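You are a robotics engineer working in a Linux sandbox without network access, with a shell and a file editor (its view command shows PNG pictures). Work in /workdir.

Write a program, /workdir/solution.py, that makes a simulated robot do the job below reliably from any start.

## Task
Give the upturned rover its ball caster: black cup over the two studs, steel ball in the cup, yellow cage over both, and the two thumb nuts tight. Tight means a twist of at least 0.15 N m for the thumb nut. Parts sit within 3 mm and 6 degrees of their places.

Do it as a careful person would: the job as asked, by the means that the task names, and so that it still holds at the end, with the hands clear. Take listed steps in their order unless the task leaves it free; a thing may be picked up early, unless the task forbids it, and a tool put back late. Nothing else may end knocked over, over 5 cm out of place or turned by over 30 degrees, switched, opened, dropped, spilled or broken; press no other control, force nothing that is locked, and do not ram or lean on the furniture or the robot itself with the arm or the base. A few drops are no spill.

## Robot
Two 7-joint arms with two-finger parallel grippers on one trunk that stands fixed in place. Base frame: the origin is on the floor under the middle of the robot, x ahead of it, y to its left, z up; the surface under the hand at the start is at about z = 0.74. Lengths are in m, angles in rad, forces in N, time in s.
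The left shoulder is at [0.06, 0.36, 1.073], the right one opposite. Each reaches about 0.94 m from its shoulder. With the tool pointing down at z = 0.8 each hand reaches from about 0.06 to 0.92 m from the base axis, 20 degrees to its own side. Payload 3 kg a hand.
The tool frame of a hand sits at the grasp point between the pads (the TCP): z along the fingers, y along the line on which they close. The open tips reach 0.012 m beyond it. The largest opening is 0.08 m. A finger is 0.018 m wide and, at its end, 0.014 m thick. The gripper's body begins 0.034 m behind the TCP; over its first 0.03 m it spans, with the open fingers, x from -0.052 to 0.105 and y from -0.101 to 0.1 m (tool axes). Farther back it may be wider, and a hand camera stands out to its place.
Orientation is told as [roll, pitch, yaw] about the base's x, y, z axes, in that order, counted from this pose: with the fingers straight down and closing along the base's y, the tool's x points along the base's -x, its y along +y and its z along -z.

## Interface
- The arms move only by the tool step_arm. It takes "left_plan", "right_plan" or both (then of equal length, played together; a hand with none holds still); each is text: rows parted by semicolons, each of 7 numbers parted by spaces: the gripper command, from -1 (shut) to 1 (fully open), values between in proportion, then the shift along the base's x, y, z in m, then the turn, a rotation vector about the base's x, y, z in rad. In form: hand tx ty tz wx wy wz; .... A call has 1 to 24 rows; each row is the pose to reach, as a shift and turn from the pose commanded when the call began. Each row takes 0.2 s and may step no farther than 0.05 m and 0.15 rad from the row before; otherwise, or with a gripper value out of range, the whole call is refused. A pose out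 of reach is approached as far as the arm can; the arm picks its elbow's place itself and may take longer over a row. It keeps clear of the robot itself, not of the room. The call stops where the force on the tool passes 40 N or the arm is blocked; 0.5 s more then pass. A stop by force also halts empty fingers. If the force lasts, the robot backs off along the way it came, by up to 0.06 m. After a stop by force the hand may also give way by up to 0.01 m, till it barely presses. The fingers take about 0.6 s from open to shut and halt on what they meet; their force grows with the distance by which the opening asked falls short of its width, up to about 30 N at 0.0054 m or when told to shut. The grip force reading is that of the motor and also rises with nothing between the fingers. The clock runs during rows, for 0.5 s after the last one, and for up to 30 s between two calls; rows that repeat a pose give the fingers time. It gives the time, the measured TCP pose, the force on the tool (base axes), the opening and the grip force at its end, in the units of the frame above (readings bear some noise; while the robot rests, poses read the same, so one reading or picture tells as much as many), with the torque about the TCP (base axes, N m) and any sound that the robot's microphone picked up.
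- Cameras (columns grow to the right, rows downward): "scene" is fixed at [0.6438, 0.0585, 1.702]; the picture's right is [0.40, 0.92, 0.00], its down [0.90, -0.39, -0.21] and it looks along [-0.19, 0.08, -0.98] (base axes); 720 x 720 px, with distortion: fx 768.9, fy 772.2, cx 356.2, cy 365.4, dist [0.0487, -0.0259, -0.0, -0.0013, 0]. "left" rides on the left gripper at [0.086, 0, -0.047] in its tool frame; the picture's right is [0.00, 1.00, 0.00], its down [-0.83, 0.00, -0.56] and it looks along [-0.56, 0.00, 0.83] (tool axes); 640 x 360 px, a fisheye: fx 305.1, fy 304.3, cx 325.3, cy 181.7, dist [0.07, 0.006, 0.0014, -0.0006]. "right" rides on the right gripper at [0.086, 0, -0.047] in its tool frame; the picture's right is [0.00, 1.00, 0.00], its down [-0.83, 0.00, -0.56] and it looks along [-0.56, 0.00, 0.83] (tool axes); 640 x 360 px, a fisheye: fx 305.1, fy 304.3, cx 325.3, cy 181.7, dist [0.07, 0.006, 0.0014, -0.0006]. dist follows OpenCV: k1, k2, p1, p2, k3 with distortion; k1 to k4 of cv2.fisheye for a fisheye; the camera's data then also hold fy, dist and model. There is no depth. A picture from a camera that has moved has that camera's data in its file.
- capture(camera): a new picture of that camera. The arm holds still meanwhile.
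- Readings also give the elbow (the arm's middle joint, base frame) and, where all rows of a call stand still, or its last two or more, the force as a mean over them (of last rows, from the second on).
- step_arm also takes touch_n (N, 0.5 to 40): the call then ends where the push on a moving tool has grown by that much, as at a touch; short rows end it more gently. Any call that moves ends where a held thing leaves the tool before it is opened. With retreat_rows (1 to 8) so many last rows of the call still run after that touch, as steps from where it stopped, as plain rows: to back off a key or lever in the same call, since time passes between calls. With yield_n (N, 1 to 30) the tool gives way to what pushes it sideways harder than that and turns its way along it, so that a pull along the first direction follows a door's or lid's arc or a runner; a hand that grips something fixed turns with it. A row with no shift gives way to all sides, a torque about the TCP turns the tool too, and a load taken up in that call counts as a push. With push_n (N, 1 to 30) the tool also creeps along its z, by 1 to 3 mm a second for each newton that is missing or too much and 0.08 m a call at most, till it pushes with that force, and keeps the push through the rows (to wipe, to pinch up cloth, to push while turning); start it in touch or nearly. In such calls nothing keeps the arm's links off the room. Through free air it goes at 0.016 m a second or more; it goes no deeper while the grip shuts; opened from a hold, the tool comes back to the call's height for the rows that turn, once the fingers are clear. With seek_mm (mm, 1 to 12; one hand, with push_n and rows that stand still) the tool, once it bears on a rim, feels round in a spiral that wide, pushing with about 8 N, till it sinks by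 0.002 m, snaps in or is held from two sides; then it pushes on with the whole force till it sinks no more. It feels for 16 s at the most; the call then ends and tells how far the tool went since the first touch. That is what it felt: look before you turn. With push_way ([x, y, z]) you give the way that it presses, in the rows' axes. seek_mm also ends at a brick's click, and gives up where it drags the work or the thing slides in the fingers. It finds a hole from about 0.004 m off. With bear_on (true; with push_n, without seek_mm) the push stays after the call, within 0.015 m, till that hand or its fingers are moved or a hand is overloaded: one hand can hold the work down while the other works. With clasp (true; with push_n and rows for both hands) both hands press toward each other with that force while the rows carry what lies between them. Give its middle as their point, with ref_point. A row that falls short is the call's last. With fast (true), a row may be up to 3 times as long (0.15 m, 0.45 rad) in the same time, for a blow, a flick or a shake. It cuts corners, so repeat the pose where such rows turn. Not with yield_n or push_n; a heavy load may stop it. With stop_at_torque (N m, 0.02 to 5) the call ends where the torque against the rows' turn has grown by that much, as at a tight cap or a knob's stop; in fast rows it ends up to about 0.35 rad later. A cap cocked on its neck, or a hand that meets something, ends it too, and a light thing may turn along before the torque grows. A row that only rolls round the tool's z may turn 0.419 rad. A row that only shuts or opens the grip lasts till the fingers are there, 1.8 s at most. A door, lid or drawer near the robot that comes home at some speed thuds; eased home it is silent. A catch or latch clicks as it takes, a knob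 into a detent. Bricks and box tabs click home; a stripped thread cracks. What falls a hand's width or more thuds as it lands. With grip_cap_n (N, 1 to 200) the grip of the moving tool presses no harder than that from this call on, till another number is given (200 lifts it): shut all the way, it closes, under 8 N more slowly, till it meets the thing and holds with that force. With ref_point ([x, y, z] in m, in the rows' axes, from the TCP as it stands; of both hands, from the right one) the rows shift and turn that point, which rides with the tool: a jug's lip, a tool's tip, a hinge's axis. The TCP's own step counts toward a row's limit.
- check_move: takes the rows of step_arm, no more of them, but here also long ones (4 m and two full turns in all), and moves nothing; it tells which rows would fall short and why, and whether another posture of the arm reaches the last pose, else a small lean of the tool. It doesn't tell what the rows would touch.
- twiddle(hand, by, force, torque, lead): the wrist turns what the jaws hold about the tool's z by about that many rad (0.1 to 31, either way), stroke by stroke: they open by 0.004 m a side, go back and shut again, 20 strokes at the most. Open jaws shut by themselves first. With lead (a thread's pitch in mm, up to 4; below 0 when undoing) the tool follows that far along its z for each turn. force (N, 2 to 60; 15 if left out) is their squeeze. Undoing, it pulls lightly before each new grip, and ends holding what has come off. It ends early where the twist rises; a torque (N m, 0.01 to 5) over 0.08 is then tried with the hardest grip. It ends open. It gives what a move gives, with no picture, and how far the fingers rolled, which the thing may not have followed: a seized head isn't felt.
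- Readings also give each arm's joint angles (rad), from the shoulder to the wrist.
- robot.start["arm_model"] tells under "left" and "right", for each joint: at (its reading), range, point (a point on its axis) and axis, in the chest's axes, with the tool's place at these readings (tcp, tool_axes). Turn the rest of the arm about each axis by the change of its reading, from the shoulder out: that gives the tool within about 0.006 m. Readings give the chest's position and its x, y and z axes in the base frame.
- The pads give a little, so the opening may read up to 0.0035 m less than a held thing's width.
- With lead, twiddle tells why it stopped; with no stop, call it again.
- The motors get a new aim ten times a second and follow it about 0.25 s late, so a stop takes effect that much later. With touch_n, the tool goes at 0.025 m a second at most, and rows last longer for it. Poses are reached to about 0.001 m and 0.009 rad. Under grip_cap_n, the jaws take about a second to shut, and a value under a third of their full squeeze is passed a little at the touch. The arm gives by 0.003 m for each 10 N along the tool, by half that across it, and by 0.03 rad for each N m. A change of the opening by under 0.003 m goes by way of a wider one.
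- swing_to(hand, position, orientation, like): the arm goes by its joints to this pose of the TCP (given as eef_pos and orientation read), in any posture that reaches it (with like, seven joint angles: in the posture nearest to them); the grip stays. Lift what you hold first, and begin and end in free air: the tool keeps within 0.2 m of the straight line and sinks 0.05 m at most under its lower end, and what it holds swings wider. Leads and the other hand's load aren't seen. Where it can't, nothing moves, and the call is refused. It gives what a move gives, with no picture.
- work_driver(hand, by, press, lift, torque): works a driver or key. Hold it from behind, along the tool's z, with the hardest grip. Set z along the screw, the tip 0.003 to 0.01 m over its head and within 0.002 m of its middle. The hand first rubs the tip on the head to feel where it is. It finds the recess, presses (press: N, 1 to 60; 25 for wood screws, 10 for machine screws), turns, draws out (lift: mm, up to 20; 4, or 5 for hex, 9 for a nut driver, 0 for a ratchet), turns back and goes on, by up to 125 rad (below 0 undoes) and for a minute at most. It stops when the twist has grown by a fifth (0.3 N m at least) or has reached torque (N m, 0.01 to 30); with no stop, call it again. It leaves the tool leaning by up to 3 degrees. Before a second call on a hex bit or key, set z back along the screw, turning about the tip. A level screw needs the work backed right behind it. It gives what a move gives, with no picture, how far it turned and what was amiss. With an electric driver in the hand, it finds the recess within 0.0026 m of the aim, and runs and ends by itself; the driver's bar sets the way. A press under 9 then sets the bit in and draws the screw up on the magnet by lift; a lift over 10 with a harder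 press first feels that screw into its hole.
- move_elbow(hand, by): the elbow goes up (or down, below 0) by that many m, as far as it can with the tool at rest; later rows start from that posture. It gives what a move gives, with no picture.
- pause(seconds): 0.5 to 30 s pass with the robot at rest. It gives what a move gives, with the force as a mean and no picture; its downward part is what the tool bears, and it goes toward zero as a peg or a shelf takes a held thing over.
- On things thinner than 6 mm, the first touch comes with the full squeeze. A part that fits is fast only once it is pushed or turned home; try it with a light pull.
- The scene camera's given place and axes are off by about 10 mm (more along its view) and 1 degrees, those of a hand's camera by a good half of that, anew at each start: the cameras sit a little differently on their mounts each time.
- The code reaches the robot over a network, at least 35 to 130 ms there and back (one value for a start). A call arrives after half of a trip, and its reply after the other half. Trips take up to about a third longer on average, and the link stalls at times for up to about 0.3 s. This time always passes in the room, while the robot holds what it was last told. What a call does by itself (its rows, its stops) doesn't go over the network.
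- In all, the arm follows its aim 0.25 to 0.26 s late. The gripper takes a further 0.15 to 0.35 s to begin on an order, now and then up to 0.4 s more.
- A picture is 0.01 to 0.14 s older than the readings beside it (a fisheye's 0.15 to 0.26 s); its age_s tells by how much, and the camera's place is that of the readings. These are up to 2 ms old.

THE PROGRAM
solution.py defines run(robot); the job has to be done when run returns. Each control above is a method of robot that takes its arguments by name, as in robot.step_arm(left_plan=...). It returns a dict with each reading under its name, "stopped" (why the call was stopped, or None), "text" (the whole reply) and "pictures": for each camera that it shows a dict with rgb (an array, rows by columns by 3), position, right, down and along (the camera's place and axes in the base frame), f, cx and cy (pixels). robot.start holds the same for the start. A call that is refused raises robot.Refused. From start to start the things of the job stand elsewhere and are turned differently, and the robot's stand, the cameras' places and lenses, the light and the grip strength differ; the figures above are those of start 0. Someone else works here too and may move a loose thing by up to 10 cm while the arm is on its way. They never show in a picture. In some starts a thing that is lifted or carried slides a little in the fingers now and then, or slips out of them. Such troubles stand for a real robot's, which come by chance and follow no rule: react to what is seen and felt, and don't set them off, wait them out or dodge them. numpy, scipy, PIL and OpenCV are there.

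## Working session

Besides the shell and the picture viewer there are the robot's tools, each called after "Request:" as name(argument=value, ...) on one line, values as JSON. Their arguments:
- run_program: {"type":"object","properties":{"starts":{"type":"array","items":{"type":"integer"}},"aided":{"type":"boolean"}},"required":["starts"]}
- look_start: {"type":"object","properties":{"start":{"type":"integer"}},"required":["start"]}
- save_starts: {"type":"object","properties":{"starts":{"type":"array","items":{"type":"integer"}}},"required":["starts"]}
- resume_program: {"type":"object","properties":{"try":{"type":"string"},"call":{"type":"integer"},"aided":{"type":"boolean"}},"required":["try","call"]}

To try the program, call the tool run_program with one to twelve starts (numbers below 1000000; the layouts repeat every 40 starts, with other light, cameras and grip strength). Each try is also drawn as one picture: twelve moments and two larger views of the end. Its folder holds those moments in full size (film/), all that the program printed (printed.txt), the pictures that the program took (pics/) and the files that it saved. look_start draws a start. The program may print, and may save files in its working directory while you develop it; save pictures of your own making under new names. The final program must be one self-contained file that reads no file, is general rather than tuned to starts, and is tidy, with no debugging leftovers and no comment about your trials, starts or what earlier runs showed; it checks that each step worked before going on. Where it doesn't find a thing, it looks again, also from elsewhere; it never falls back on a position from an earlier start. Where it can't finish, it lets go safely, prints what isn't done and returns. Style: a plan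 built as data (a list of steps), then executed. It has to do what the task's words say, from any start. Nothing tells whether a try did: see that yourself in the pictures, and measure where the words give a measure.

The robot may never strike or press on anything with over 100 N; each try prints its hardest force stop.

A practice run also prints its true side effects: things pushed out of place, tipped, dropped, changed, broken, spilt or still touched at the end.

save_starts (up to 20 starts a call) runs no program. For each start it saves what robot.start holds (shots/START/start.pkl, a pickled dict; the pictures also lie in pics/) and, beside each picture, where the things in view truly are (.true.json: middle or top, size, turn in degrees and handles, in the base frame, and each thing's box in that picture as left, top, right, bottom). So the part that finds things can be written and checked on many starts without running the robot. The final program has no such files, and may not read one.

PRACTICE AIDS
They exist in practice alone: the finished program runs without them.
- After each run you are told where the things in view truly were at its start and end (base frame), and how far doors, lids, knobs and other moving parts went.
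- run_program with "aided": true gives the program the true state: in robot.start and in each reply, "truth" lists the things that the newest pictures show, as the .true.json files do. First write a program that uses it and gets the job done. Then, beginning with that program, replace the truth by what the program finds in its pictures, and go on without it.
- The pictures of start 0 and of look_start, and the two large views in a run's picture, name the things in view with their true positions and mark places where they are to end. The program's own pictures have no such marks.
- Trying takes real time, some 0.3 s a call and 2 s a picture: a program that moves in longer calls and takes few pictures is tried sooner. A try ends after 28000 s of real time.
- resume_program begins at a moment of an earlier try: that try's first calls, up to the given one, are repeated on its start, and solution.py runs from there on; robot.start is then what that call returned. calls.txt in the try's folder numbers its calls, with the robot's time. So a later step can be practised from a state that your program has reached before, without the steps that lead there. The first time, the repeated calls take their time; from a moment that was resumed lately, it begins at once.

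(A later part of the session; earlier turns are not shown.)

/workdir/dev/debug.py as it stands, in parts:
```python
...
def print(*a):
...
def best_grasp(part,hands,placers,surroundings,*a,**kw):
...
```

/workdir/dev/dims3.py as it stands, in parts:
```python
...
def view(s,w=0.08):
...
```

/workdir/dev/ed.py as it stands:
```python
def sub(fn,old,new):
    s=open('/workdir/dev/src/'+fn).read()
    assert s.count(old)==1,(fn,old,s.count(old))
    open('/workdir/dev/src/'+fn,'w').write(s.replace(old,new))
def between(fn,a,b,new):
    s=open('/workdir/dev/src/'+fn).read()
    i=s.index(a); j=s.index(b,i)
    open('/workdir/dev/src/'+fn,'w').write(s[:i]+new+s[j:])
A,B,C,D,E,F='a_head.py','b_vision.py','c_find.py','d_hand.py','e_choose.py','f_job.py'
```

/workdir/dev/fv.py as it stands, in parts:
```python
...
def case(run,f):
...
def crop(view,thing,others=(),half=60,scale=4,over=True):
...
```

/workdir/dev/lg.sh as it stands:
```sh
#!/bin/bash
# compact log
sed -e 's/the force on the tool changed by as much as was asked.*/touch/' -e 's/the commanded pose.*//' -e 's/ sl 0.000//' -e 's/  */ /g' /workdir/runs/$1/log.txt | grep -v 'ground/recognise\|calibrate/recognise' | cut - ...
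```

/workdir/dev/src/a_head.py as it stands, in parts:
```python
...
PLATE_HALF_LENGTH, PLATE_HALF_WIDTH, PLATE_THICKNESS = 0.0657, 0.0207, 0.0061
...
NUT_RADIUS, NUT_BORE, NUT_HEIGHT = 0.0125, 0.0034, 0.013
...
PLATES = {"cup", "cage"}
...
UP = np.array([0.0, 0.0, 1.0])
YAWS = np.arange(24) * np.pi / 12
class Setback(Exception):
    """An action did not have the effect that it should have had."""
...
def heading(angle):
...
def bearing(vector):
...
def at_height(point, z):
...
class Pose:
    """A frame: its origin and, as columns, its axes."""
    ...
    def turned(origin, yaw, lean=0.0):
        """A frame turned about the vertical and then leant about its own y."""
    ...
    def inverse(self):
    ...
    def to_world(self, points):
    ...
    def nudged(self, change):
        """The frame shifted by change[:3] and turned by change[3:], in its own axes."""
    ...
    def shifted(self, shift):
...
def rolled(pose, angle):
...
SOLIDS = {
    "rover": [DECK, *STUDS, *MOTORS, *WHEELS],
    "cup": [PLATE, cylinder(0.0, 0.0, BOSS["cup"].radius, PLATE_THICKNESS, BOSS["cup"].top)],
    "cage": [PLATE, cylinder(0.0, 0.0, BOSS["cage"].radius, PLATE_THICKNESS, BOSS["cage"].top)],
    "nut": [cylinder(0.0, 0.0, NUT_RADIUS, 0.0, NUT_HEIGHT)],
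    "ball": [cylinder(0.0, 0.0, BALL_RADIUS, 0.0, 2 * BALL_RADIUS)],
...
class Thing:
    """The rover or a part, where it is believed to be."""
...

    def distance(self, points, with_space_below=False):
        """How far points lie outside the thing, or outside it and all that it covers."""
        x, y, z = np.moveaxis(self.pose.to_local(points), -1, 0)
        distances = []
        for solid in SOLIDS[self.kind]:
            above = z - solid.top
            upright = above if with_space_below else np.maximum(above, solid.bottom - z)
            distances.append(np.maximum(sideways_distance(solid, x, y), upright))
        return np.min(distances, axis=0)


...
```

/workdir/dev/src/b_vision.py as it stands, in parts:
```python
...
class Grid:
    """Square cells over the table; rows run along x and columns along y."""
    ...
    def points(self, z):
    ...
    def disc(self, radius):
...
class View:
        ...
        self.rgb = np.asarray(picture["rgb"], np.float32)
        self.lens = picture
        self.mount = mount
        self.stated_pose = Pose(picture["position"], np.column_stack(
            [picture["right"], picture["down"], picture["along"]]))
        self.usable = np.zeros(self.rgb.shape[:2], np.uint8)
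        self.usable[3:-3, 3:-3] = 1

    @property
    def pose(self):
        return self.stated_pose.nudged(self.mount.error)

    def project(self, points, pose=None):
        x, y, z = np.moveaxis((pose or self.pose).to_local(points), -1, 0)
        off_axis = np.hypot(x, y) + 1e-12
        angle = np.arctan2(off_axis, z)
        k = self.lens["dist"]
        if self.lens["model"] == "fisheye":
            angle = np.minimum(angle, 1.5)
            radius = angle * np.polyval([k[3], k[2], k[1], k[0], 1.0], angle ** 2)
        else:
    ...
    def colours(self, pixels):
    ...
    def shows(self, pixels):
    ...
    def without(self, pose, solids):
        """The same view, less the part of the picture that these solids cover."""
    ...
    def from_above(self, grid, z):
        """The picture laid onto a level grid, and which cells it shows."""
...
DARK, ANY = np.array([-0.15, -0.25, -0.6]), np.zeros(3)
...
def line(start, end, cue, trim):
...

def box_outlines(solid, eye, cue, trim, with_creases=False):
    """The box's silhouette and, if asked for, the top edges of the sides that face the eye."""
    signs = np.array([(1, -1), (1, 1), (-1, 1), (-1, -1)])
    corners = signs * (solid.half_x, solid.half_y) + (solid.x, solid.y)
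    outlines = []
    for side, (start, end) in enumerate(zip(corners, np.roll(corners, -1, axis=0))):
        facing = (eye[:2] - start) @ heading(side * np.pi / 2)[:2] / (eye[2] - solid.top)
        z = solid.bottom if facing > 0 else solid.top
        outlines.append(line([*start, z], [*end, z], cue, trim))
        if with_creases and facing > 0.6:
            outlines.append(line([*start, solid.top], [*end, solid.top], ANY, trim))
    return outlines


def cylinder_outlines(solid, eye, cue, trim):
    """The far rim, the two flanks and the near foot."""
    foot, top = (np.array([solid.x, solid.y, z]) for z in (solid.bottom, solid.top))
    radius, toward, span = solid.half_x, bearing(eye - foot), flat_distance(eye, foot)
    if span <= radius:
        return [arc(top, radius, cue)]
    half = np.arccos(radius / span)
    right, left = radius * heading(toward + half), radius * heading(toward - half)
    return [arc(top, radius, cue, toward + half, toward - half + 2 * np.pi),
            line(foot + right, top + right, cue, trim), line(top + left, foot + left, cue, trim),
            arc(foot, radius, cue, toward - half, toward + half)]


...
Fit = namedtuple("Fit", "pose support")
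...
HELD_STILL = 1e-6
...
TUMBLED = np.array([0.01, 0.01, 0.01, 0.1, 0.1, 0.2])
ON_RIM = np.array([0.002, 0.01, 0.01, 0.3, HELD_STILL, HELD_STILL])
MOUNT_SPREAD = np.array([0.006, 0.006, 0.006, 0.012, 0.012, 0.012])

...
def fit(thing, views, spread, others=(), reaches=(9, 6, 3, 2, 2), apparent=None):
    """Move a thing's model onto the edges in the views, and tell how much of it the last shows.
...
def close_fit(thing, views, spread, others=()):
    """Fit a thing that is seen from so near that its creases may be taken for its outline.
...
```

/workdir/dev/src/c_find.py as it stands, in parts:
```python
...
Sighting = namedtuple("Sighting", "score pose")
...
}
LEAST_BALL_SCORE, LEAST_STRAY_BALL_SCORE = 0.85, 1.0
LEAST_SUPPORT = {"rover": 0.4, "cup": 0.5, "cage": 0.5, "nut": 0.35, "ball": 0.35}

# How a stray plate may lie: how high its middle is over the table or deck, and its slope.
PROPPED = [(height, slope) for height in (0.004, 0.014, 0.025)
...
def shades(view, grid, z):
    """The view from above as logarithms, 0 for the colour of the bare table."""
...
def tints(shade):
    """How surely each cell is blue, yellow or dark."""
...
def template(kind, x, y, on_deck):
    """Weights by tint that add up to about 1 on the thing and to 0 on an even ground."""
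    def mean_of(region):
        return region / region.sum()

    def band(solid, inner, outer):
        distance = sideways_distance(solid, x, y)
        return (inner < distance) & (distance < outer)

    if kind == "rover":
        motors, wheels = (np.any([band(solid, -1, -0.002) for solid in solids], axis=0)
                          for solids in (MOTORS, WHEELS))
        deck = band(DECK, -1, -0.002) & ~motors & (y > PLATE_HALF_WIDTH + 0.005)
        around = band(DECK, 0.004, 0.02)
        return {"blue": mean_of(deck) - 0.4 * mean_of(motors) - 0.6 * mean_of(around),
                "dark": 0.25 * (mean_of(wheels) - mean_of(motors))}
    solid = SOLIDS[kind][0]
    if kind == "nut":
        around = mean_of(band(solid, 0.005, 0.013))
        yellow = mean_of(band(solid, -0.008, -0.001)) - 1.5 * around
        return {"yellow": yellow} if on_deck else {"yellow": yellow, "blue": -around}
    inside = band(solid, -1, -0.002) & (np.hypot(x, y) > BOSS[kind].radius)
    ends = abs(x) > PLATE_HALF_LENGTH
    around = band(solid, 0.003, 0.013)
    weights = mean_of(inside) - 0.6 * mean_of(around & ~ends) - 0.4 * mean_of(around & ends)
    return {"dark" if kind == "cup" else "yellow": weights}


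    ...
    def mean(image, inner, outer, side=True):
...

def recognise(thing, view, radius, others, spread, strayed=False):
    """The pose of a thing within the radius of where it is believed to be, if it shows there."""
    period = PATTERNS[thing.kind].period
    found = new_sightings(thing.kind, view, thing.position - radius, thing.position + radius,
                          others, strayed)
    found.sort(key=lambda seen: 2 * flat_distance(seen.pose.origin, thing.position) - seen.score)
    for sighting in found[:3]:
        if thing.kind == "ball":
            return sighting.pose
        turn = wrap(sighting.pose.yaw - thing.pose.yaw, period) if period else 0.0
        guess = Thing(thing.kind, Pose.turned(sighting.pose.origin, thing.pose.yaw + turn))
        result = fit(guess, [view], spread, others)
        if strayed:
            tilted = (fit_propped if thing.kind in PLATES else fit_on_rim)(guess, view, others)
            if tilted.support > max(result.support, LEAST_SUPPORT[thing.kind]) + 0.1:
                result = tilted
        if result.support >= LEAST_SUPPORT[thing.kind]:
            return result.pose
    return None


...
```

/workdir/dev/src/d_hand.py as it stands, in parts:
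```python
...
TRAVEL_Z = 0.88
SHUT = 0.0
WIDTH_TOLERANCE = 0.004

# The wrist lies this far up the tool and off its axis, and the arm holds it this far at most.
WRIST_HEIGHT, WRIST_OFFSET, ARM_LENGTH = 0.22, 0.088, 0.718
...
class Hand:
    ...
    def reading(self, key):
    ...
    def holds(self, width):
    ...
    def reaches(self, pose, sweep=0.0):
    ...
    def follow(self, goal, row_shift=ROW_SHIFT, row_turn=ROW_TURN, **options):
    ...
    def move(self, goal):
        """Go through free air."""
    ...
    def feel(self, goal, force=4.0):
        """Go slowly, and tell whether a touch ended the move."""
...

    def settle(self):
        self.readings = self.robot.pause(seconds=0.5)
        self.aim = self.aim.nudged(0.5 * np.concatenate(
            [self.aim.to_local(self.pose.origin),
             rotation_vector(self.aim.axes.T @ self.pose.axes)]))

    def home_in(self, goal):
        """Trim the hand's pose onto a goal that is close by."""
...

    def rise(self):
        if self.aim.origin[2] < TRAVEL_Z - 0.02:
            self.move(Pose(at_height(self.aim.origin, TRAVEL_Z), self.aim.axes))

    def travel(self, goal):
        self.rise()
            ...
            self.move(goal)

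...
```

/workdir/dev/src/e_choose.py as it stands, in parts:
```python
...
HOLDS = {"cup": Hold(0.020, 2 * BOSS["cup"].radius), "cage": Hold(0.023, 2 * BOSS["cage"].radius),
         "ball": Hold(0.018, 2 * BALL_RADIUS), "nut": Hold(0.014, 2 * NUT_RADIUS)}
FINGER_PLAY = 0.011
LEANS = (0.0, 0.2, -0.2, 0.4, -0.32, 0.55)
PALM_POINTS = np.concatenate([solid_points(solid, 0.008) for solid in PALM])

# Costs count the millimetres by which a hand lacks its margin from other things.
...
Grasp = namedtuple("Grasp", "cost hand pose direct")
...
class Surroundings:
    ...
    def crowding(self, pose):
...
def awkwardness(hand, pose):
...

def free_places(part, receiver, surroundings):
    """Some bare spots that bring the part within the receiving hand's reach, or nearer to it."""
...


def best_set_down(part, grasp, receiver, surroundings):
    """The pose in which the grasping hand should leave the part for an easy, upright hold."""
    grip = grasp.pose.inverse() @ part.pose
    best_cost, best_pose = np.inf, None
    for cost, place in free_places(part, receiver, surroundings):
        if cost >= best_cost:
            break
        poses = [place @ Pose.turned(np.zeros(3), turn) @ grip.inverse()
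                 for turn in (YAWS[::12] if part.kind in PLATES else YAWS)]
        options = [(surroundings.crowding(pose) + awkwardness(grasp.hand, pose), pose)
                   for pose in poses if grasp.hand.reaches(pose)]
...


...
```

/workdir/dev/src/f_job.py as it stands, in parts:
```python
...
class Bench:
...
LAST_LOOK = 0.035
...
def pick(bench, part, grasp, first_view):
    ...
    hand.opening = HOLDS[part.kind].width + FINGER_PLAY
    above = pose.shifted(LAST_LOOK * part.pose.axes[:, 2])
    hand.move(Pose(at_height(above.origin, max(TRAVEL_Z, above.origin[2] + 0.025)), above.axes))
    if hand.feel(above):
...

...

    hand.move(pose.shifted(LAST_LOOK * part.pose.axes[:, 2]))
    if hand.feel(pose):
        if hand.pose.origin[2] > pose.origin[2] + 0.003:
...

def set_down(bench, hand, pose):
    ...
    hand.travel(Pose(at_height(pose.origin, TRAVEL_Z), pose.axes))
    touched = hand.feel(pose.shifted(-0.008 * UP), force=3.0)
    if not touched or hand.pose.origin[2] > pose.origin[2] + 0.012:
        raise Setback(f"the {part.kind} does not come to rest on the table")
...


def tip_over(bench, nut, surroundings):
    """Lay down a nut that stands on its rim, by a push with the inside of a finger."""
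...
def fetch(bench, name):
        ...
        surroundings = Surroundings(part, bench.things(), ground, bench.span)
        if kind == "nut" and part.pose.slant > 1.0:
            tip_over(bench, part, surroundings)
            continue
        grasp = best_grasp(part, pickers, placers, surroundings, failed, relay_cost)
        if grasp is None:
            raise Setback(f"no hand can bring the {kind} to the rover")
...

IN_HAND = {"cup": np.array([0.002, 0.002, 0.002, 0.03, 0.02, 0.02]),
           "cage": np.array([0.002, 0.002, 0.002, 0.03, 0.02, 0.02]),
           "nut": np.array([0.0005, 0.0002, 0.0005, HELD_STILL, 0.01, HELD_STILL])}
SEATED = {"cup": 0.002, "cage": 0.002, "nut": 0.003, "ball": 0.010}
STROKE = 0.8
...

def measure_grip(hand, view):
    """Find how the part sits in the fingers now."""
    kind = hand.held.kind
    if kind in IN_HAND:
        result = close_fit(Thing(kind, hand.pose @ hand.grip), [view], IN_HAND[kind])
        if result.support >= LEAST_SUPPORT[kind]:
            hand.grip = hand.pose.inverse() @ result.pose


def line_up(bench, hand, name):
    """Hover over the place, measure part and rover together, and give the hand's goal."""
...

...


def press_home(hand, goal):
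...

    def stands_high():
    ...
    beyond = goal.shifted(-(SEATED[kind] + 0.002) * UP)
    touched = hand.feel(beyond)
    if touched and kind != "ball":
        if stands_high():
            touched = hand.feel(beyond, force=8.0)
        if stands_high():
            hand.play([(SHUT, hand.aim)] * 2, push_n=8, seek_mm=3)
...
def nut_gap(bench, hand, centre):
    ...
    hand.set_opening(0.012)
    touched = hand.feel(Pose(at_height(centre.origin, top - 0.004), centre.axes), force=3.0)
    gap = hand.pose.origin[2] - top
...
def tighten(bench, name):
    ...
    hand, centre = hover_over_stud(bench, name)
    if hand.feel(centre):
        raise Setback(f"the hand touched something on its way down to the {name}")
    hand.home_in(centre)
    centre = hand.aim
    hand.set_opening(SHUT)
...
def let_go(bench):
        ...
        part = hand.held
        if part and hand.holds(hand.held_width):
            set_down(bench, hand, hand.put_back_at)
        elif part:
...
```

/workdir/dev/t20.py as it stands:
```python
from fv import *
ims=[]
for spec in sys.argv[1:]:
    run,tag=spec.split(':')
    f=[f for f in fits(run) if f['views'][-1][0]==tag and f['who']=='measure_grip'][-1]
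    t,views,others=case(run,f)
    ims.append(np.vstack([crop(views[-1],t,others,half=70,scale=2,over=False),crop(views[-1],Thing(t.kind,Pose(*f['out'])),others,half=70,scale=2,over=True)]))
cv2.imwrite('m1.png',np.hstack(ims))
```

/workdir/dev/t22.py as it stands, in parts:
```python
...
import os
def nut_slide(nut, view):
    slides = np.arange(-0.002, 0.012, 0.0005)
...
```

```bash
cd /workdir/dev; ./lg.sh 023_start33 200 | grep -A22 "put the cup"; ./lg.sh 015_start13 200 | grep -A26 "put the cup"; python3 t20.py 023_start33:071l 015_start13:120r 023_start33:099l
```

```text
put the cup over the studs
 fit take_up/calibrate cage ['037l', '041l', '045l', '049l'] sup 0.99 at [0.6323 0.2557 0.7444] yaw 1.570 moved [3. 0.4 1.9] err [ 0.3 0.7 -0.6] mount [ 0.001 0.0003 -0.0059 -0.0097 0.0096 -0.001 ]
 fit recognise/recognise cup ['053l'] sup 0.96 at [0.7086 0.2502 0.7449] yaw 1.497 moved [-0.3 0.5 2.4] err [ 0.6 1.2 -0.1]
 fit recognise/recognise nut ['053l'] sup 0.97 at [0.8013 0.1478 0.7412] yaw 0.000 moved [ 1. -0.8 -1.3] err [0.3 1.8 1.2]
 fit recognise/recognise nut ['053l'] sup 0.93 at [0.8139 0.2591 0.7406] yaw -0.000 moved [ 1.1 -0.1 -1.9] err [-0.1 1.1 0.6]
 grasp #34 cup left cost 0.2 crowd 0.0 yaw -1.64 lean -0.00 direct True
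 fit fetch/pick cup ['053l', '062l'] sup 0.92 at [0.7083 0.2502 0.745 ] yaw 1.497 moved [-0.3 0. 0.2] err [0.3 1.2 0. ]
 fit line_up/measure_grip cup ['071l'] sup 0.41 at [ 0.6942 -0.0835 0.8673] yaw 2.758 sl 0.094 moved [-3.3 -1.2 7.6] err [-4.8 -0.5 7.3]
 fit trim_rover/rover_in rover ['071l'] sup 0.82 at [ 0.7007 -0.0793 0.79 ] yaw 2.857 moved [ 1.8 2.9 -0. ] err [0.3 1.2 0. ]
 #50 t=78.9 ["stopped in row 3 (left hand): touch
 #51 t=96.3 ['the left tool went since the first touch: [-0.0025, 0.0005, -0.0001]']
 the cup stopped 23.8 mm from its seat; lining it up again
 fit line_up/measure_grip cup ['099l'] sup 0.86 at [ 0.7018 -0.0786 0.8546] yaw 2.747 sl 0.010 moved [ 2.1 0.1 -0.1] err [ 0.8 0.4 -0.4]
 fit trim_rover/rover_in rover ['099l'] sup 0.80 at [ 0.7007 -0.0796 0.79 ] yaw 2.858 moved [ 0. -0.3 -0. ] err [ 0.3 0.9 -0. ]
 fit line_up/measure_grip cup ['101l'] sup 0.87 at [ 0.7001 -0.0789 0.8575] yaw 2.864 sl 0.006 moved [-0.3 0.2 -0. ] err [0.1 1.1 0.5]
 fit trim_rover/rover_in rover ['101l'] sup 0.70 at [ 0.7005 -0.0795 0.79 ] yaw 2.858 moved [-0.2 0.1 -0. ] err [ 0.1 0.9 -0. ]
 #65 t=110.0 ["stopped in row 3 (left hand): touch
 #66 t=114.7 ['the left tool went since the first touch: [0.0009, -0.0012, -0.0239]', 'stopped in row 2 (left hand): it sank and bears again, or is held from two sides; 
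 fit trim_rover/rover_in rover ['118l'] sup 0.71 at [ 0.7003 -0.0797 0.79 ] yaw 2.858 moved [-0.2 -0.2 -0. ] err [-0. 0.7 -0. ]
 fit install/shows_in_place cup ['118l'] sup 0.84 at [ 0.7007 -0.0792 0.7899] yaw 2.862 sl 0.014 moved [ 0.4 0.5 -0.1] err [ 0.7 0.8 -0.1]
== #70 t=118.5
put the ball in the cup
 fit fetch/rover_in rover ['121l'] sup 0.86 at [ 0.7008 -0.0788 0.79 ] yaw 2.859 moved [ 0.4 0.9 -0. ] err [ 0.4 1.6 -0. ]
put the cup over the studs
 fit take_up/calibrate cage ['037l', '040l', '044l', '048l'] sup 0.80 at [0.6949 0.1425 0.7444] yaw 1.577 moved [-1.9 1.3 1.9] err [ 0.9 0.5 -0.6] mount [-0.0054 -0.0009 -0.0027 0.0003 0.0174 -0.0034]
 fit examine/recognise cup ['052l'] sup 0.92 at [0.7845 0.1083 0.7432] yaw 1.484 moved [0.1 1.4 0.7] err [ 1.5 0.3 -1.8]
 grasp #35 cup left cost 4.0 crowd 0.0 yaw -1.66 lean -0.00 direct False
 set down at [ 0.5992 -0.0341 0.7625]
 fit fetch/pick cup ['052l', '064l'] sup 0.88 at [0.7837 0.1085 0.7447] yaw 1.482 moved [-0.9 0.1 1.5] err [ 0.7 0.5 -0.3]
 #49 t=78.7 ["stopped in row 6 (left hand): touch
 fit examine/recognise cup ['089r'] sup 0.96 at [ 0.5991 -0.034 0.74 ] yaw 1.549 moved [-0. 1.8 -2.5] err [0.1 1. 0. ]
 fit fetch/rover_in rover ['089r'] sup 0.81 at [ 0.6677 -0.1522 0.79 ] yaw -1.609 moved [-0.9 -0.1 -0. ] err [-1.3 0.8 -0. ]
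 grasp #55 cup right cost 0.7 crowd 0.5 yaw 1.55 lean -0.00 direct True
 fit fetch/pick cup ['089r', '098r'] sup 0.84 at [ 0.5985 -0.0341 0.7399] yaw 1.548 moved [-0.7 -0.2 -0.1] err [-0.5 0.9 -0.1]
 fit line_up/measure_grip cup ['106r'] sup 0.87 at [ 0.6674 -0.1515 0.8588] yaw 1.581 sl 0.004 moved [-0.8 0.2 -0.2] err [-0.6 0.5 -0.2]
 fit trim_rover/rover_in rover ['106r'] sup 0.67 at [ 0.6671 -0.1524 0.79 ] yaw -1.606 moved [-1.5 -0.2 -0. ] err [-1.9 0.7 -0. ]
 #71 t=113.5 ["stopped in row 4 (right hand): touch
 #72 t=117.3 ['the right tool went since the first touch: [0.0004, -0.0033, -0.007]', 'stopped in row 2 (right hand): it sank and bears again, or is held from two sides; 
 the cup stopped 12.5 mm from its seat; lining it up again
 fit line_up/measure_grip cup ['120r'] sup 0.78 at [ 0.6672 -0.1499 0.8597] yaw 1.578 sl 0.138 moved [0.3 3.1 0.3] err [-0.8 3.1 8.7]
 fit trim_rover/rover_in rover ['120r'] sup 0.69 at [ 0.6675 -0.1524 0.79 ] yaw -1.604 moved [ 0.4 -0. -0. ] err [-1.6 0.6 -0. ]
 fit line_up/measure_grip cup ['122r'] sup 0.79 at [ 0.6672 -0.1531 0.8595] yaw 1.545 sl 0.012 moved [-0.3 -0.7 0.5] err [-0.8 0.9 0.5]
 fit trim_rover/rover_in rover ['122r'] sup 0.77 at [ 0.6674 -0.1525 0.79 ] yaw -1.606 moved [-0.1 -0.1 -0. ] err [-1.6 0.5 -0. ]
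 #84 t=130.0 ["stopped in row 7 (right hand): touch
 fit trim_rover/rover_in rover ['133r'] sup 0.77 at [ 0.6681 -0.1528 0.79 ] yaw -1.605 moved [ 0.7 -0.2 -0. ] err [-1. 0.3 -0. ]
 fit install/shows_in_place cup ['133r'] sup 0.80 at [ 0.6675 -0.153 0.7906] yaw -1.604 sl 0.015 moved [-0.6 -0.3 0.6] err [-0.5 -0. 0.6]
== #88 t=133.4
put the ball in the cup
 fit fetch/rover_in rover ['141l'] sup 0.83 at [ 0.6721 -0.1536 0.79 ] yaw -1.587 moved [ 4. -0.8 -0. ] err [ 3.1 -0.5 -0. ]
 grasp #92 ball left cost 1.0 crowd 0.3 yaw -1.31 lean -0.20 direct True
```

View /workdir/dev/m1.png

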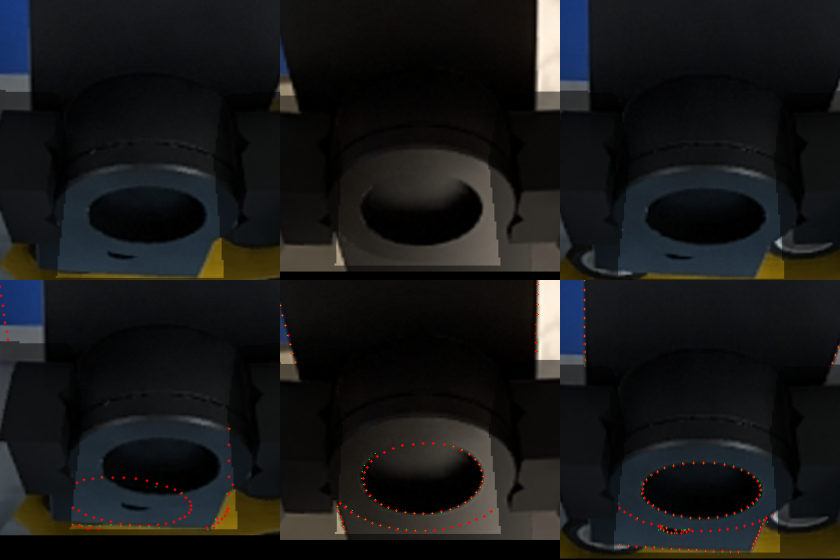

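```bash
cd /workdir/dev; python3 - <<'EOF'
from ed import *
# --- vision: boxes from any side
between(B,"def box_outlines(","def cylinder_outlines(",'''def box_outlines(solid, eye, cue, trim, with_creases=False):
    """The box's silhouette and, if asked for, the top edges of the sides that face the eye."""
    signs = np.array([(1, -1), (1, 1), (-1, 1), (-1, -1)])
    corners = signs * (solid.half_x, solid.half_y) + (solid.x, solid.y)
    over, under = eye[2] - solid.top, solid.bottom - eye[2]
    outlines = []
    for side, (start, end) in enumerate(zip(corners, np.roll(corners, -1, axis=0))):
        beyond = (eye[:2] - start) @ heading(side * np.pi / 2)[:2]
        first, last = (start, end) if beyond > 0 else (end, start)
        if (beyond > 0) != (under > 0):
            outlines.append(line([*first, solid.bottom], [*last, solid.bottom], cue, trim))
        if (beyond > 0) != (over > 0):
            outlines.append(line([*last, solid.top], [*first, solid.top], cue, trim))
        if with_creases and beyond > 0.6 * over > 0:
            outlines.append(line([*start, solid.top], [*end, solid.top], ANY, trim))
    return outlines


''')
sub(C,'''def recognise(thing, view, radius''','''def fit_on_edge(plate, view, others):
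    """Fit a plate that lies on one of its long edges, starting from its best silhouette."""
    centre = plate.position + PLATE_HALF_WIDTH * UP
    grid = Grid.around(centre, 0.13, 0.002)
    shade, shown = shades(view, grid, centre[2])
    layer = np.float32(tints(shade)[TINT[plate.kind]] * shown)
    guesses = []
    for turn in np.add.outer([0.0, np.pi], np.linspace(-0.3, 0.3, 7)).ravel():
        pose = Pose.turned(centre, plate.pose.yaw + turn).nudged([0, 0, 0, np.pi / 2, 0, 0])
        covered = shown & ~view.without(pose, SOLIDS[plate.kind]).from_above(grid, centre[2])[1]
        around = (cv2.dilate(np.uint8(covered), grid.disc(0.008)) > 0) & ~covered
        weights = covered / max(1, covered.sum()) - around / max(1, around.sum())
        scores = cv2.filter2D(layer, -1, np.float32(weights))
        cell = np.unravel_index(scores.argmax(), scores.shape)
        guesses.append(Sighting(scores[cell], Pose(grid.points(centre[2])[cell], pose.axes)))
    pose = max(guesses, key=lambda guess: guess.score).pose
    return max((fit(Thing(plate.kind, pose.nudged([0, 0, 0, roll, 0, 0])), [view], TUMBLED, others)
                for roll in (-0.3, 0.0, 0.3)), key=lambda result: result.support)


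def nut_slide(nut, view):
    """How far a nut has slid down in the fingers, as its dark bore shows."""
    slides = np.arange(-0.002, 0.012, 0.0005)
    tops = nut.pose.to_world(NUT_HEIGHT * UP) - slides[:, None] * UP
    bore, face = (view.colours(view.project(tops[:, None] + radius * heading(YAWS))).sum(axis=-1)
                  for radius in (0.6 * NUT_BORE, 2 * NUT_BORE))
    return slides[np.argmax(np.percentile(face + 30, 30, axis=1) / (bore + 30).mean(axis=1))]


def fit_in_hand(part, view):
    """Fit a held part, which may have slid down or turned in the fingers."""
    if part.kind == "nut":
        slid = Thing("nut", part.pose.shifted(-nut_slide(part, view) * UP))
        return max(Fit(slid.pose, LEAST_SUPPORT["nut"]), close_fit(slid, [view], NUT_IN_HAND),
                   key=lambda result: result.support)
    fits = []
    for slide, turn in [(slide, turn) for slide in (0.0, 0.006) for turn in (0.0, -0.1, 0.1)]:
        guess = Thing(part.kind, rolled(part.pose, turn).shifted(-slide * UP))
        fits.append(close_fit(guess, [view], PLATE_IN_HAND))
        if fits[-1].support > 0.75:
            break
    return max(fits, key=lambda result: result.support)


def recognise(thing, view, radius''')
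sub(C,'''        if strayed:
            tilted = (fit_propped if thing.kind in PLATES else fit_on_rim)(guess, view, others)
            if tilted.support''','''        for fit_tilted in TILTED_FITS[thing.kind] if strayed else ():
            tilted = fit_tilted(guess, view, others)
            if tilted.support''')
sub(C,'''def nut_slide(nut''','''TILTED_FITS = {"cup": (fit_propped, fit_on_edge), "cage": (fit_propped, fit_on_edge),
               "nut": (fit_on_rim,)}


def nut_slide(nut''')
sub(C,'''LEAST_BALL_SCORE, LEAST_STRAY''','''TINT = {"cup": "dark", "cage": "yellow"}
LEAST_BALL_SCORE, LEAST_STRAY''')
sub(C,'''{"dark" if kind == "cup" else "yellow": weights}''','''{TINT[kind]: weights}''')
sub(B,'''MOUNT_SPREAD =''','''PLATE_IN_HAND = np.array([0.002, 0.002, 0.002, 0.03, 0.02, 0.02])
NUT_IN_HAND = np.array([0.0005, 0.0002, 0.0005, HELD_STILL, 0.01, HELD_STILL])
MOUNT_SPREAD =''')
between(F,'IN_HAND = {"cup"','SEATED = {','')
between(F,'def measure_grip(','def line_up(','''def measure_grip(hand, view):
    """Find how the part sits in the fingers now."""
    kind = hand.held.kind
    if kind != "ball":
        result = fit_in_hand(Thing(kind, hand.pose @ hand.grip), view)
        if result.support >= LEAST_SUPPORT[kind]:
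            hand.grip = hand.pose.inverse() @ result.pose


''')
# --- hand
sub(D,'''    def settle(self):''','''    def touch(self, goal, force=4.0):
        """Creep toward something that is expected in the way, and tell whether it was met."""
        return bool(self.follow(goal, row_shift=0.002, touch_n=force))

    def settle(self):''')
between(D,'    def rise(self):','    def travel(','''    def is_low(self):
        return self.aim.origin[2] < TRAVEL_Z - 0.02

    def is_caught(self):
        """Lift the held part a little; if something hangs on it, lower it again."""
        start = self.aim
        self.follow(start.shifted(0.012 * UP))
        if self.reading("force")[2] > -HANGING_FORCE:
            return False
        self.follow(start)
        return True

    def rise(self):
        if self.is_low():
            if self.held and self.is_caught():
                raise Setback(f"the {self.held.kind} is caught")
            self.move(Pose(at_height(self.aim.origin, TRAVEL_Z), self.aim.axes))

''')
sub(D,"WIDTH_TOLERANCE = 0.004\n","WIDTH_TOLERANCE = 0.004\nHANGING_FORCE = 3.5\n")
sub(F,'''        if part and hand.holds(hand.held_width):
''','''        if part and hand.holds(hand.held_width) and not (hand.is_low() and hand.is_caught()):
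''')
sub(F,'''    touched = hand.feel(beyond)
    if touched and kind != "ball":
        if stands_high():
            touched = hand.feel(beyond, force=8.0)
''','''    touched = hand.touch(beyond)
    if touched and kind != "ball":
        if stands_high():
            hand.touch(beyond, force=8.0)
''')
sub(F,'''    touched = hand.feel(Pose(at_height(centre.origin, top - 0.004), centre.axes), force=3.0)''','''    touched = hand.touch(Pose(at_height(centre.origin, top - 0.004), centre.axes), force=3.0)''')
sub(F,'''    touched = hand.feel(pose.shifted(-0.008 * UP), force=3.0)
''','''    touched = (hand.feel(pose.shifted(0.012 * UP), force=3.0)
               or hand.touch(pose.shifted(-0.008 * UP), force=3.0))
''')
EOF
cat > t23.py <<'EOF'
from fv import *
run='025_start34'
F=[f for f in fits(run) if f['kind']=='cage' and f['who']=='recognise' and int(f['views'][-1][0][:-1])>180]
ims=[];seen=set()
for f in F[:60]:
    t,views,others=case(run,f)
    t0=time.time(); r=fit_on_edge(t,views[-1],others)
    print(f['views'][-1][0],t.position,'%.2f'%r.support,r.pose.origin,'%.2f %.2f'%(r.pose.yaw,r.pose.slant),'%.1fs'%(time.time()-t0))
    if r.support>0.5 and f['views'][-1][0] not in seen and len(ims)<4: seen.add(f['views'][-1][0]); ims.append(crop(views[-1],Thing('cage',r.pose),others,half=100,scale=2))
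cv2.imwrite('m1.png',np.hstack(ims))
EOF
python3 t23.py
```

```text
193r [ 0.8945 -0.1052  0.7425] 0.26 [ 0.8935 -0.1379  0.7457] -1.67 1.29 0.3s
193r [ 0.845  -0.0577  0.7425] 0.26 [ 0.7688 -0.0564  0.77  ] 0.12 1.80 0.3s
193r [ 0.8944 -0.191   0.7425] 0.31 [ 0.8764 -0.166   0.7727] -1.70 1.81 0.2s
204l [0.5168 0.2557 0.7425] 0.95 [0.4917 0.2855 0.7702] 1.79 1.49 0.2s
204l [0.4999 0.3327 0.7425] 0.94 [0.4906 0.2854 0.7717] 1.78 1.54 0.2s
207l [0.5014 0.3248 0.7425] 1.00 [0.4916 0.2863 0.767 ] 1.79 1.49 0.2s
207l [0.518  0.2486 0.7425] 0.99 [0.4915 0.2863 0.7667] 1.79 1.50 0.2s
216l [0.5161 0.2554 0.7425] 0.99 [0.4913 0.2859 0.7696] 1.79 1.52 0.2s
216l [0.4997 0.332  0.7425] 0.98 [0.4901 0.2856 0.7715] 1.79 1.57 0.2s
220l [0.5013 0.324  0.7425] 0.99 [0.4903 0.287  0.7722] 1.80 1.53 0.2s
220l [0.5179 0.2478 0.7425] 0.98 [0.4899 0.2868 0.7724] 1.80 1.55 0.2s
234r [ 0.8947 -0.1091  0.7425] 0.32 [ 0.8928 -0.15    0.7553] -1.68 1.78 0.2s
234r [ 0.8467 -0.0611  0.7425] 0.25 [ 0.7834 -0.0555  0.7574] 0.05 1.52 0.2s
234r [ 0.8945 -0.1928  0.7425] 0.31 [ 0.888  -0.1633  0.7609] -1.52 1.81 0.2s
254r [ 0.8856 -0.1753  0.7425] 0.40 [ 0.8645 -0.1794  0.7995] -1.55 1.81 0.2s
254r [ 0.8376 -0.2252  0.7425] 0.45 [ 0.7904 -0.2461  0.7437] -3.12 1.56 0.2s
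254r [ 0.885  -0.0958  0.7425] 0.36 [ 0.8838 -0.1441  0.7665] -1.63 1.75 0.2s
259r [ 0.8446 -0.224   0.7425] 0.54 [ 0.7794 -0.2473  0.771 ] 3.05 1.41 0.2s
259r [ 0.8912 -0.1725  0.7425] 0.40 [ 0.8671 -0.1802  0.788 ] -1.50 1.85 0.2s
264r [ 0.8453 -0.0636  0.7425] 0.26 [ 0.7871 -0.0571  0.7753] -0.06 1.73 0.2s
264r [ 0.8931 -0.1128  0.7425] 0.23 [ 0.8769 -0.1586  0.7639] -1.62 1.42 0.2s
264r [ 0.783  -0.0965  0.7425] 0.21 [ 0.7865 -0.0873  0.7684] -2.57 1.38 0.2s
276r [ 0.8448 -0.0677  0.7425] 0.48 [ 0.79   -0.0492  0.7504] 0.12 1.75 0.2s
276r [ 0.8927 -0.1173  0.7425] 0.35 [ 0.8863 -0.1626  0.7624] -1.53 1.80 0.2s
276r [ 0.8934 -0.1849  0.7425] 0.38 [ 0.889  -0.1643  0.759 ] -1.58 1.78 0.2s
281r [ 0.8523 -0.0624  0.7425] 0.22 [ 0.7804 -0.056   0.7532] 0.02 1.40 0.2s
281r [ 0.7906 -0.0934  0.7425] 0.23 [ 0.7744 -0.0922  0.7536] -2.53 1.20 0.2s
281r [ 0.8995 -0.1106  0.7425] 0.37 [ 0.8777 -0.1346  0.772 ] -1.92 1.95 0.2s
301r [ 0.8438 -0.2244  0.7425] 0.46 [ 0.7907 -0.249   0.7861] 3.11 1.36 0.2s
301r [ 0.8911 -0.1731  0.7425] 0.40 [ 0.8667 -0.1798  0.7883] -1.50 1.87 0.2s
306r [ 0.8453 -0.0643  0.7425] 0.50 [ 0.7831 -0.0542  0.7757] 0.09 1.91 0.2s
306r [ 0.8926 -0.1132  0.7425] 0.33 [ 0.8763 -0.1614  0.7598] -1.58 1.07 0.2s
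306r [ 0.8921 -0.1968  0.7425] 0.31 [ 0.8759 -0.1573  0.7603] -1.64 1.08 0.3s
312r [ 0.8855 -0.1766  0.7425] 0.41 [ 0.8627 -0.1791  0.8029] -1.56 1.83 0.3s
312r [ 0.837  -0.2266  0.7425] 0.48 [ 0.8097 -0.2429  0.7702] 3.13 1.64 0.3s
312r [ 0.8852 -0.0921  0.7425] 0.29 [ 0.8747 -0.1503  0.7719] -1.77 1.49 0.3s
323r [ 0.8868 -0.1803  0.7425] 0.35 [ 0.8787 -0.1544  0.7657] -1.61 2.08 0.3s
323r [ 0.8863 -0.0958  0.7425] 0.37 [ 0.8791 -0.1465  0.7747] -1.76 1.79 0.2s
323r [ 0.839  -0.23    0.7425] 0.59 [ 0.7869 -0.2462  0.754 ] 3.06 1.63 0.2s
328r [ 0.8875 -0.1054  0.7425] 0.28 [ 0.8847 -0.1377  0.7552] -1.80 1.45 0.2s
328r [ 0.8876 -0.1913  0.7425] 0.30 [ 0.8773 -0.152   0.7722] -1.79 1.69 0.2s
328r [ 0.8373 -0.0581  0.7425] 0.33 [ 0.826  -0.0555  0.7709] -0.21 1.84 0.3s
334r [ 0.844  -0.2256  0.7425] 0.40 [ 0.7835 -0.2446  0.7558] 3.11 1.51 0.2s
334r [ 0.891  -0.1757  0.7425] 0.40 [ 0.8617 -0.1794  0.7948] -1.58 1.86 0.3s
334r [ 0.8906 -0.0962  0.7425] 0.28 [ 0.864  -0.1643  0.7807] -1.79 1.46 0.3s
370r [ 0.8943 -0.1057  0.7425] 0.34 [ 0.8771 -0.1378  0.7733] -1.57 1.84 0.2s
370r [ 0.8447 -0.0581  0.7425] 0.23 [ 0.7802 -0.0576  0.758 ] 0.10 1.43 0.2s
370r [ 0.8941 -0.1908  0.7425] 0.30 [ 0.8872 -0.1422  0.7504] -1.75 1.25 0.2s
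380l [0.5163 0.2562 0.7425] 0.97 [0.4897 0.2854 0.7728] 1.79 1.57 0.2s
380l [0.4997 0.3328 0.7425] 0.96 [0.486  0.2848 0.7752] 1.79 1.74 0.2s
385l [0.5014 0.325  0.7425] 0.97 [0.4908 0.2868 0.7706] 1.79 1.51 0.2s
385l [0.5181 0.2487 0.7425] 0.99 [0.4912 0.2867 0.7687] 1.79 1.51 0.2s
396l [0.5158 0.2552 0.7425] 0.95 [0.492  0.286  0.7697] 1.79 1.47 0.2s
396l [0.4995 0.3318 0.7425] 0.97 [0.4902 0.2857 0.7714] 1.79 1.56 0.2s
400l [0.5009 0.3248 0.7425] 0.94 [0.4907 0.2861 0.7692] 1.79 1.53 0.2s
400l [0.5176 0.2479 0.7425] 0.99 [0.49   0.2868 0.7724] 1.80 1.55 0.2s
416r [ 0.8451 -0.06    0.7425] 0.28 [ 0.7827 -0.0629  0.7678] 0.06 1.88 0.2s
416r [ 0.8947 -0.1085  0.7425] 0.36 [ 0.8761 -0.1372  0.7602] -1.56 1.14 0.2s
416r [ 0.8944 -0.1921  0.7425] 0.36 [ 0.8764 -0.1373  0.76  ] -1.57 1.15 0.2s
434r [ 0.8438 -0.2241  0.7425] 0.63 [ 0.7879 -0.2463  0.765 ] 3.08 1.42 0.2s
```

```bash
cd /workdir/dev; python3 - <<'EOF'
from ed import *
sub(A,'''    def distance(self, points, with_space_below=False):''','''    @property
    def on_its_side(self):
        return self.pose.slant > 1.0

    def distance(self, points, with_space_below=False):''')
sub(C,'''    return max((fit(Thing(plate.kind, pose.nudged([0, 0, 0, roll, 0, 0])), [view], TUMBLED, others)
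                for roll in (-0.3, 0.0, 0.3)), key=lambda result: result.support)
''','''    fits = [fit(Thing(plate.kind, pose.nudged([0, 0, 0, roll, 0, 0])), [view], TUMBLED, others)
            for roll in (-0.3, 0.0, 0.3)]
    result = max(fits, key=lambda result: result.support)
    return Fit(result.pose, result.support - EDGEWISE_DOUBT)
''')
sub(C,'''# How a stray plate may lie''','''EDGEWISE_DOUBT = 0.12

# How a stray plate may lie''')
sub(C,'''"ball": 0.35}

EDGEWISE''','''"ball": 0.35}
EDGEWISE''')
sub(E,'''def free_places(''','''def best_righting_grasp(plate, hands, surroundings):
    """A grasp of the boss of a plate on its edge that leaves the hand room to roll it over."""
    boss = plate.pose.to_world((HOLDS[plate.kind].height + 0.002) * UP)
    poses = [Pose.turned(boss, bearing(plate.pose.axes[:, 2]) + turn, lean) @ Pose(0.006 * UP)
             for turn, lean in ((np.pi, -RIGHTING_ROLL / 3), (0.0, 2 * RIGHTING_ROLL / 3))]
    return min((Grasp(surroundings.crowding(pose) + awkwardness(hand, pose), hand, pose, False)
                for pose in poses for hand in hands if hand.reaches(pose)),
               key=lambda grasp: grasp.cost, default=None)


def free_places(''')
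sub(E,'''    """The pose in which the grasping hand should leave the part for an easy, upright hold."""
    grip = grasp.pose.inverse() @ part.pose
''','''    """The pose in which the grasping hand should leave the part for an easy, upright hold.

    A plate that lay on its side is left leaning on its lower edge, and sinks flat from there.
    """
    grip = grasp.pose.inverse() @ part.pose
    if part.on_its_side:
        edge = Pose([0.0, -PLATE_HALF_WIDTH, 0.0])
        grip = grip @ edge.nudged([0, 0, 0, RIGHTING_ROLL - part.pose.slant, 0, 0]) @ edge.inverse()
''')
sub(E,'''LEANS = (0.0, 0.2, -0.2, 0.4, -0.32, 0.55)
''','''LEANS = (0.0, 0.2, -0.2, 0.4, -0.32, 0.55)
RIGHTING_ROLL = 0.9
''')
sub(F,'''    above = pose.shifted(LAST_LOOK * part.pose.axes[:, 2])
''','''    way_out = LAST_LOOK * (pose if part.on_its_side else part.pose).axes[:, 2]
    above = pose.shifted(way_out)
''')
sub(F,'''    hand.move(pose.shifted(LAST_LOOK * part.pose.axes[:, 2]))
''','''    hand.move(pose.shifted(way_out))
''')
sub(F,'''        if kind == "nut" and part.pose.slant > 1.0:
            tip_over(bench, part, surroundings)
            continue
        grasp = best_grasp(part, pickers, placers, surroundings, failed, relay_cost)
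''','''        if not part.on_its_side:
            grasp = best_grasp(part, pickers, placers, surroundings, failed, relay_cost)
        elif kind in PLATES:
            grasp = best_righting_grasp(part, pickers, surroundings)
        else:
            tip_over(bench, part, surroundings)
            continue
''')
sub(F,'''    if hand.feel(centre):
        raise Setback(f"the hand touched something on its way down to the {name}")
    hand.home_in(centre)
''','''    for pose in (centre.shifted(0.025 * UP), centre):
        if hand.feel(pose):
            raise Setback(f"the hand touched something on its way down to the {name}")
        hand.home_in(pose)
''')
EOF
cat preset.sh build.sh; ./preset.sh "'cup','ball'" "'cage'" "0,3"; ls /workdir/runs/025_start34; sed -n 108,113p /workdir/runs/025_start34/calls.txt | cut -c1-150
```

```text
#!/bin/bash
# debug build that starts with some parts fitted / strayed: preset.sh "'cup','ball'" "'nut'" [steps]
cd /workdir; dev/build.sh
cat >> solution.py <<Y

_init=Bench.__init__
def _preset(s,robot):
    _init(s,robot); s.fitted=[$1]; s.strayed={k:np.array([.65,0,.8]) for k in [$2]}
Bench.__init__=_preset
_mp=make_plan
def make_plan():
    p=_mp(); only=[${3}]
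    return [p[i] for i in only] if only else p
Y
#!/bin/bash
cd /workdir
cat dev/src/*.py > solution.py
[ "$1" = final ] || cat dev/debug.py >> solution.py
python3 -c "import ast;ast.parse(open('solution.py').read())" && wc -l solution.py
2125 solution.py
calls.txt
calls_log.txt
film
film.png
fits.pkl.gz
log.txt
pics
printed.txt
solution.py
108 159.2 s step_arm
109 160.3 s pause
110 161.3 s pause
111 162.3 s step_arm
112 166.8 s step_arm
113 167.8 s step_arm
```

Request:
resume_program(try="025_start34", call=111, aided=true)

```text
start 34: the program ran to its end; ended at 395 s after 134 calls; force stops 0; side effects: none; picture: runs/026_start34/film.png
truly, at the start (base frame, m): upturned rover middle [0.612, -0.124, 0.787], turned 72.0 degrees; caster cup middle [0.602, 0.271, 0.757], turned -166.0 degrees; steel ball middle [0.554, 0.177, 0.758], turned -7.0 degrees; caster cage middle [0.475, 0.285, 0.758], turned 89.0 degrees; thumb nut middle [0.713, 0.197, 0.746], turned -88.0 degrees; thumb nut middle [0.635, 0.042, 0.746], turned -168.0 degrees; caster parts board middle [0.59, 0.21, 0.745], turned -90.0 degrees; nine-hole beam middle [0.76, -0.31, 0.745], turned -28.0 degrees; model wheel middle [0.794, -0.15, 0.755], turned -58.0 degrees; memory stick middle [0.734, 0.384, 0.744], turned -70.0 degrees; wheels tray middle [0.82, -0.15, 0.76], turned -90.0 degrees; model wheel middle [0.846, -0.21, 0.755], turned -62.0 degrees; programming lead plug middle [0.731, 0.619, 0.968], turned -90.0 degrees; thirty-six-tooth gear middle [0.79, -0.39, 0.743], turned -90.0 degrees; fifteen-hole beam middle [0.778, 0.284, 0.749], turned -88.0 degrees; main mouse middle [0.616, 0.574, 0.761], turned -48.0 degrees
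truly, at the end (base frame, m): upturned rover middle [0.612, -0.124, 0.787], turned 72.0 degrees; caster cup middle [0.665, -0.141, 0.802], turned 72.0 degrees; steel ball middle [0.665, -0.141, 0.822], turned 82.0 degrees; caster cage middle [0.665, -0.142, 0.814], turned 73.0 degrees; thumb nut middle [0.713, 0.197, 0.746], turned -88.0 degrees; thumb nut middle [0.635, 0.042, 0.746], turned -168.0 degrees; main mouse middle [0.616, 0.574, 0.761], turned -48.0 degrees; hard mouse pad middle [0.587, 0.593, 0.741], turned -87.0 degrees; main mouse main button middle [0.626, 0.603, 0.767], slid to -0.0 (shut 0.0, open 0.001); main mouse wheel middle [0.637, 0.593, 0.767], turned to -0.0 degrees (shut 0.0, open 360.0); main mouse second button middle [0.646, 0.581, 0.767], slid to -0.0 (shut 0.0, open 0.001); caster parts board middle [0.59, 0.21, 0.745], turned -90.0 degrees
truly, parts that move: main mouse main button slides from 0 (shut) to 1 (open) mm: -0 at the start, -0 to -0 on the way, -0 at the end; main mouse second button slides from 0 (shut) to 1 (open) mm: -0 at the start, -0 to -0 on the way, -0 at the end; tower power button slides from 0 (shut) to 2 (open) mm: -0 at the start, -0 to -0 on the way, -0 at the end; main mouse wheel turns from 0 (shut) to 360 (open) degrees: -0 at the start, -0 to -0 on the way, -0 at the end
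  the cage slipped out
The caster is fitted and both nuts are tight.
```

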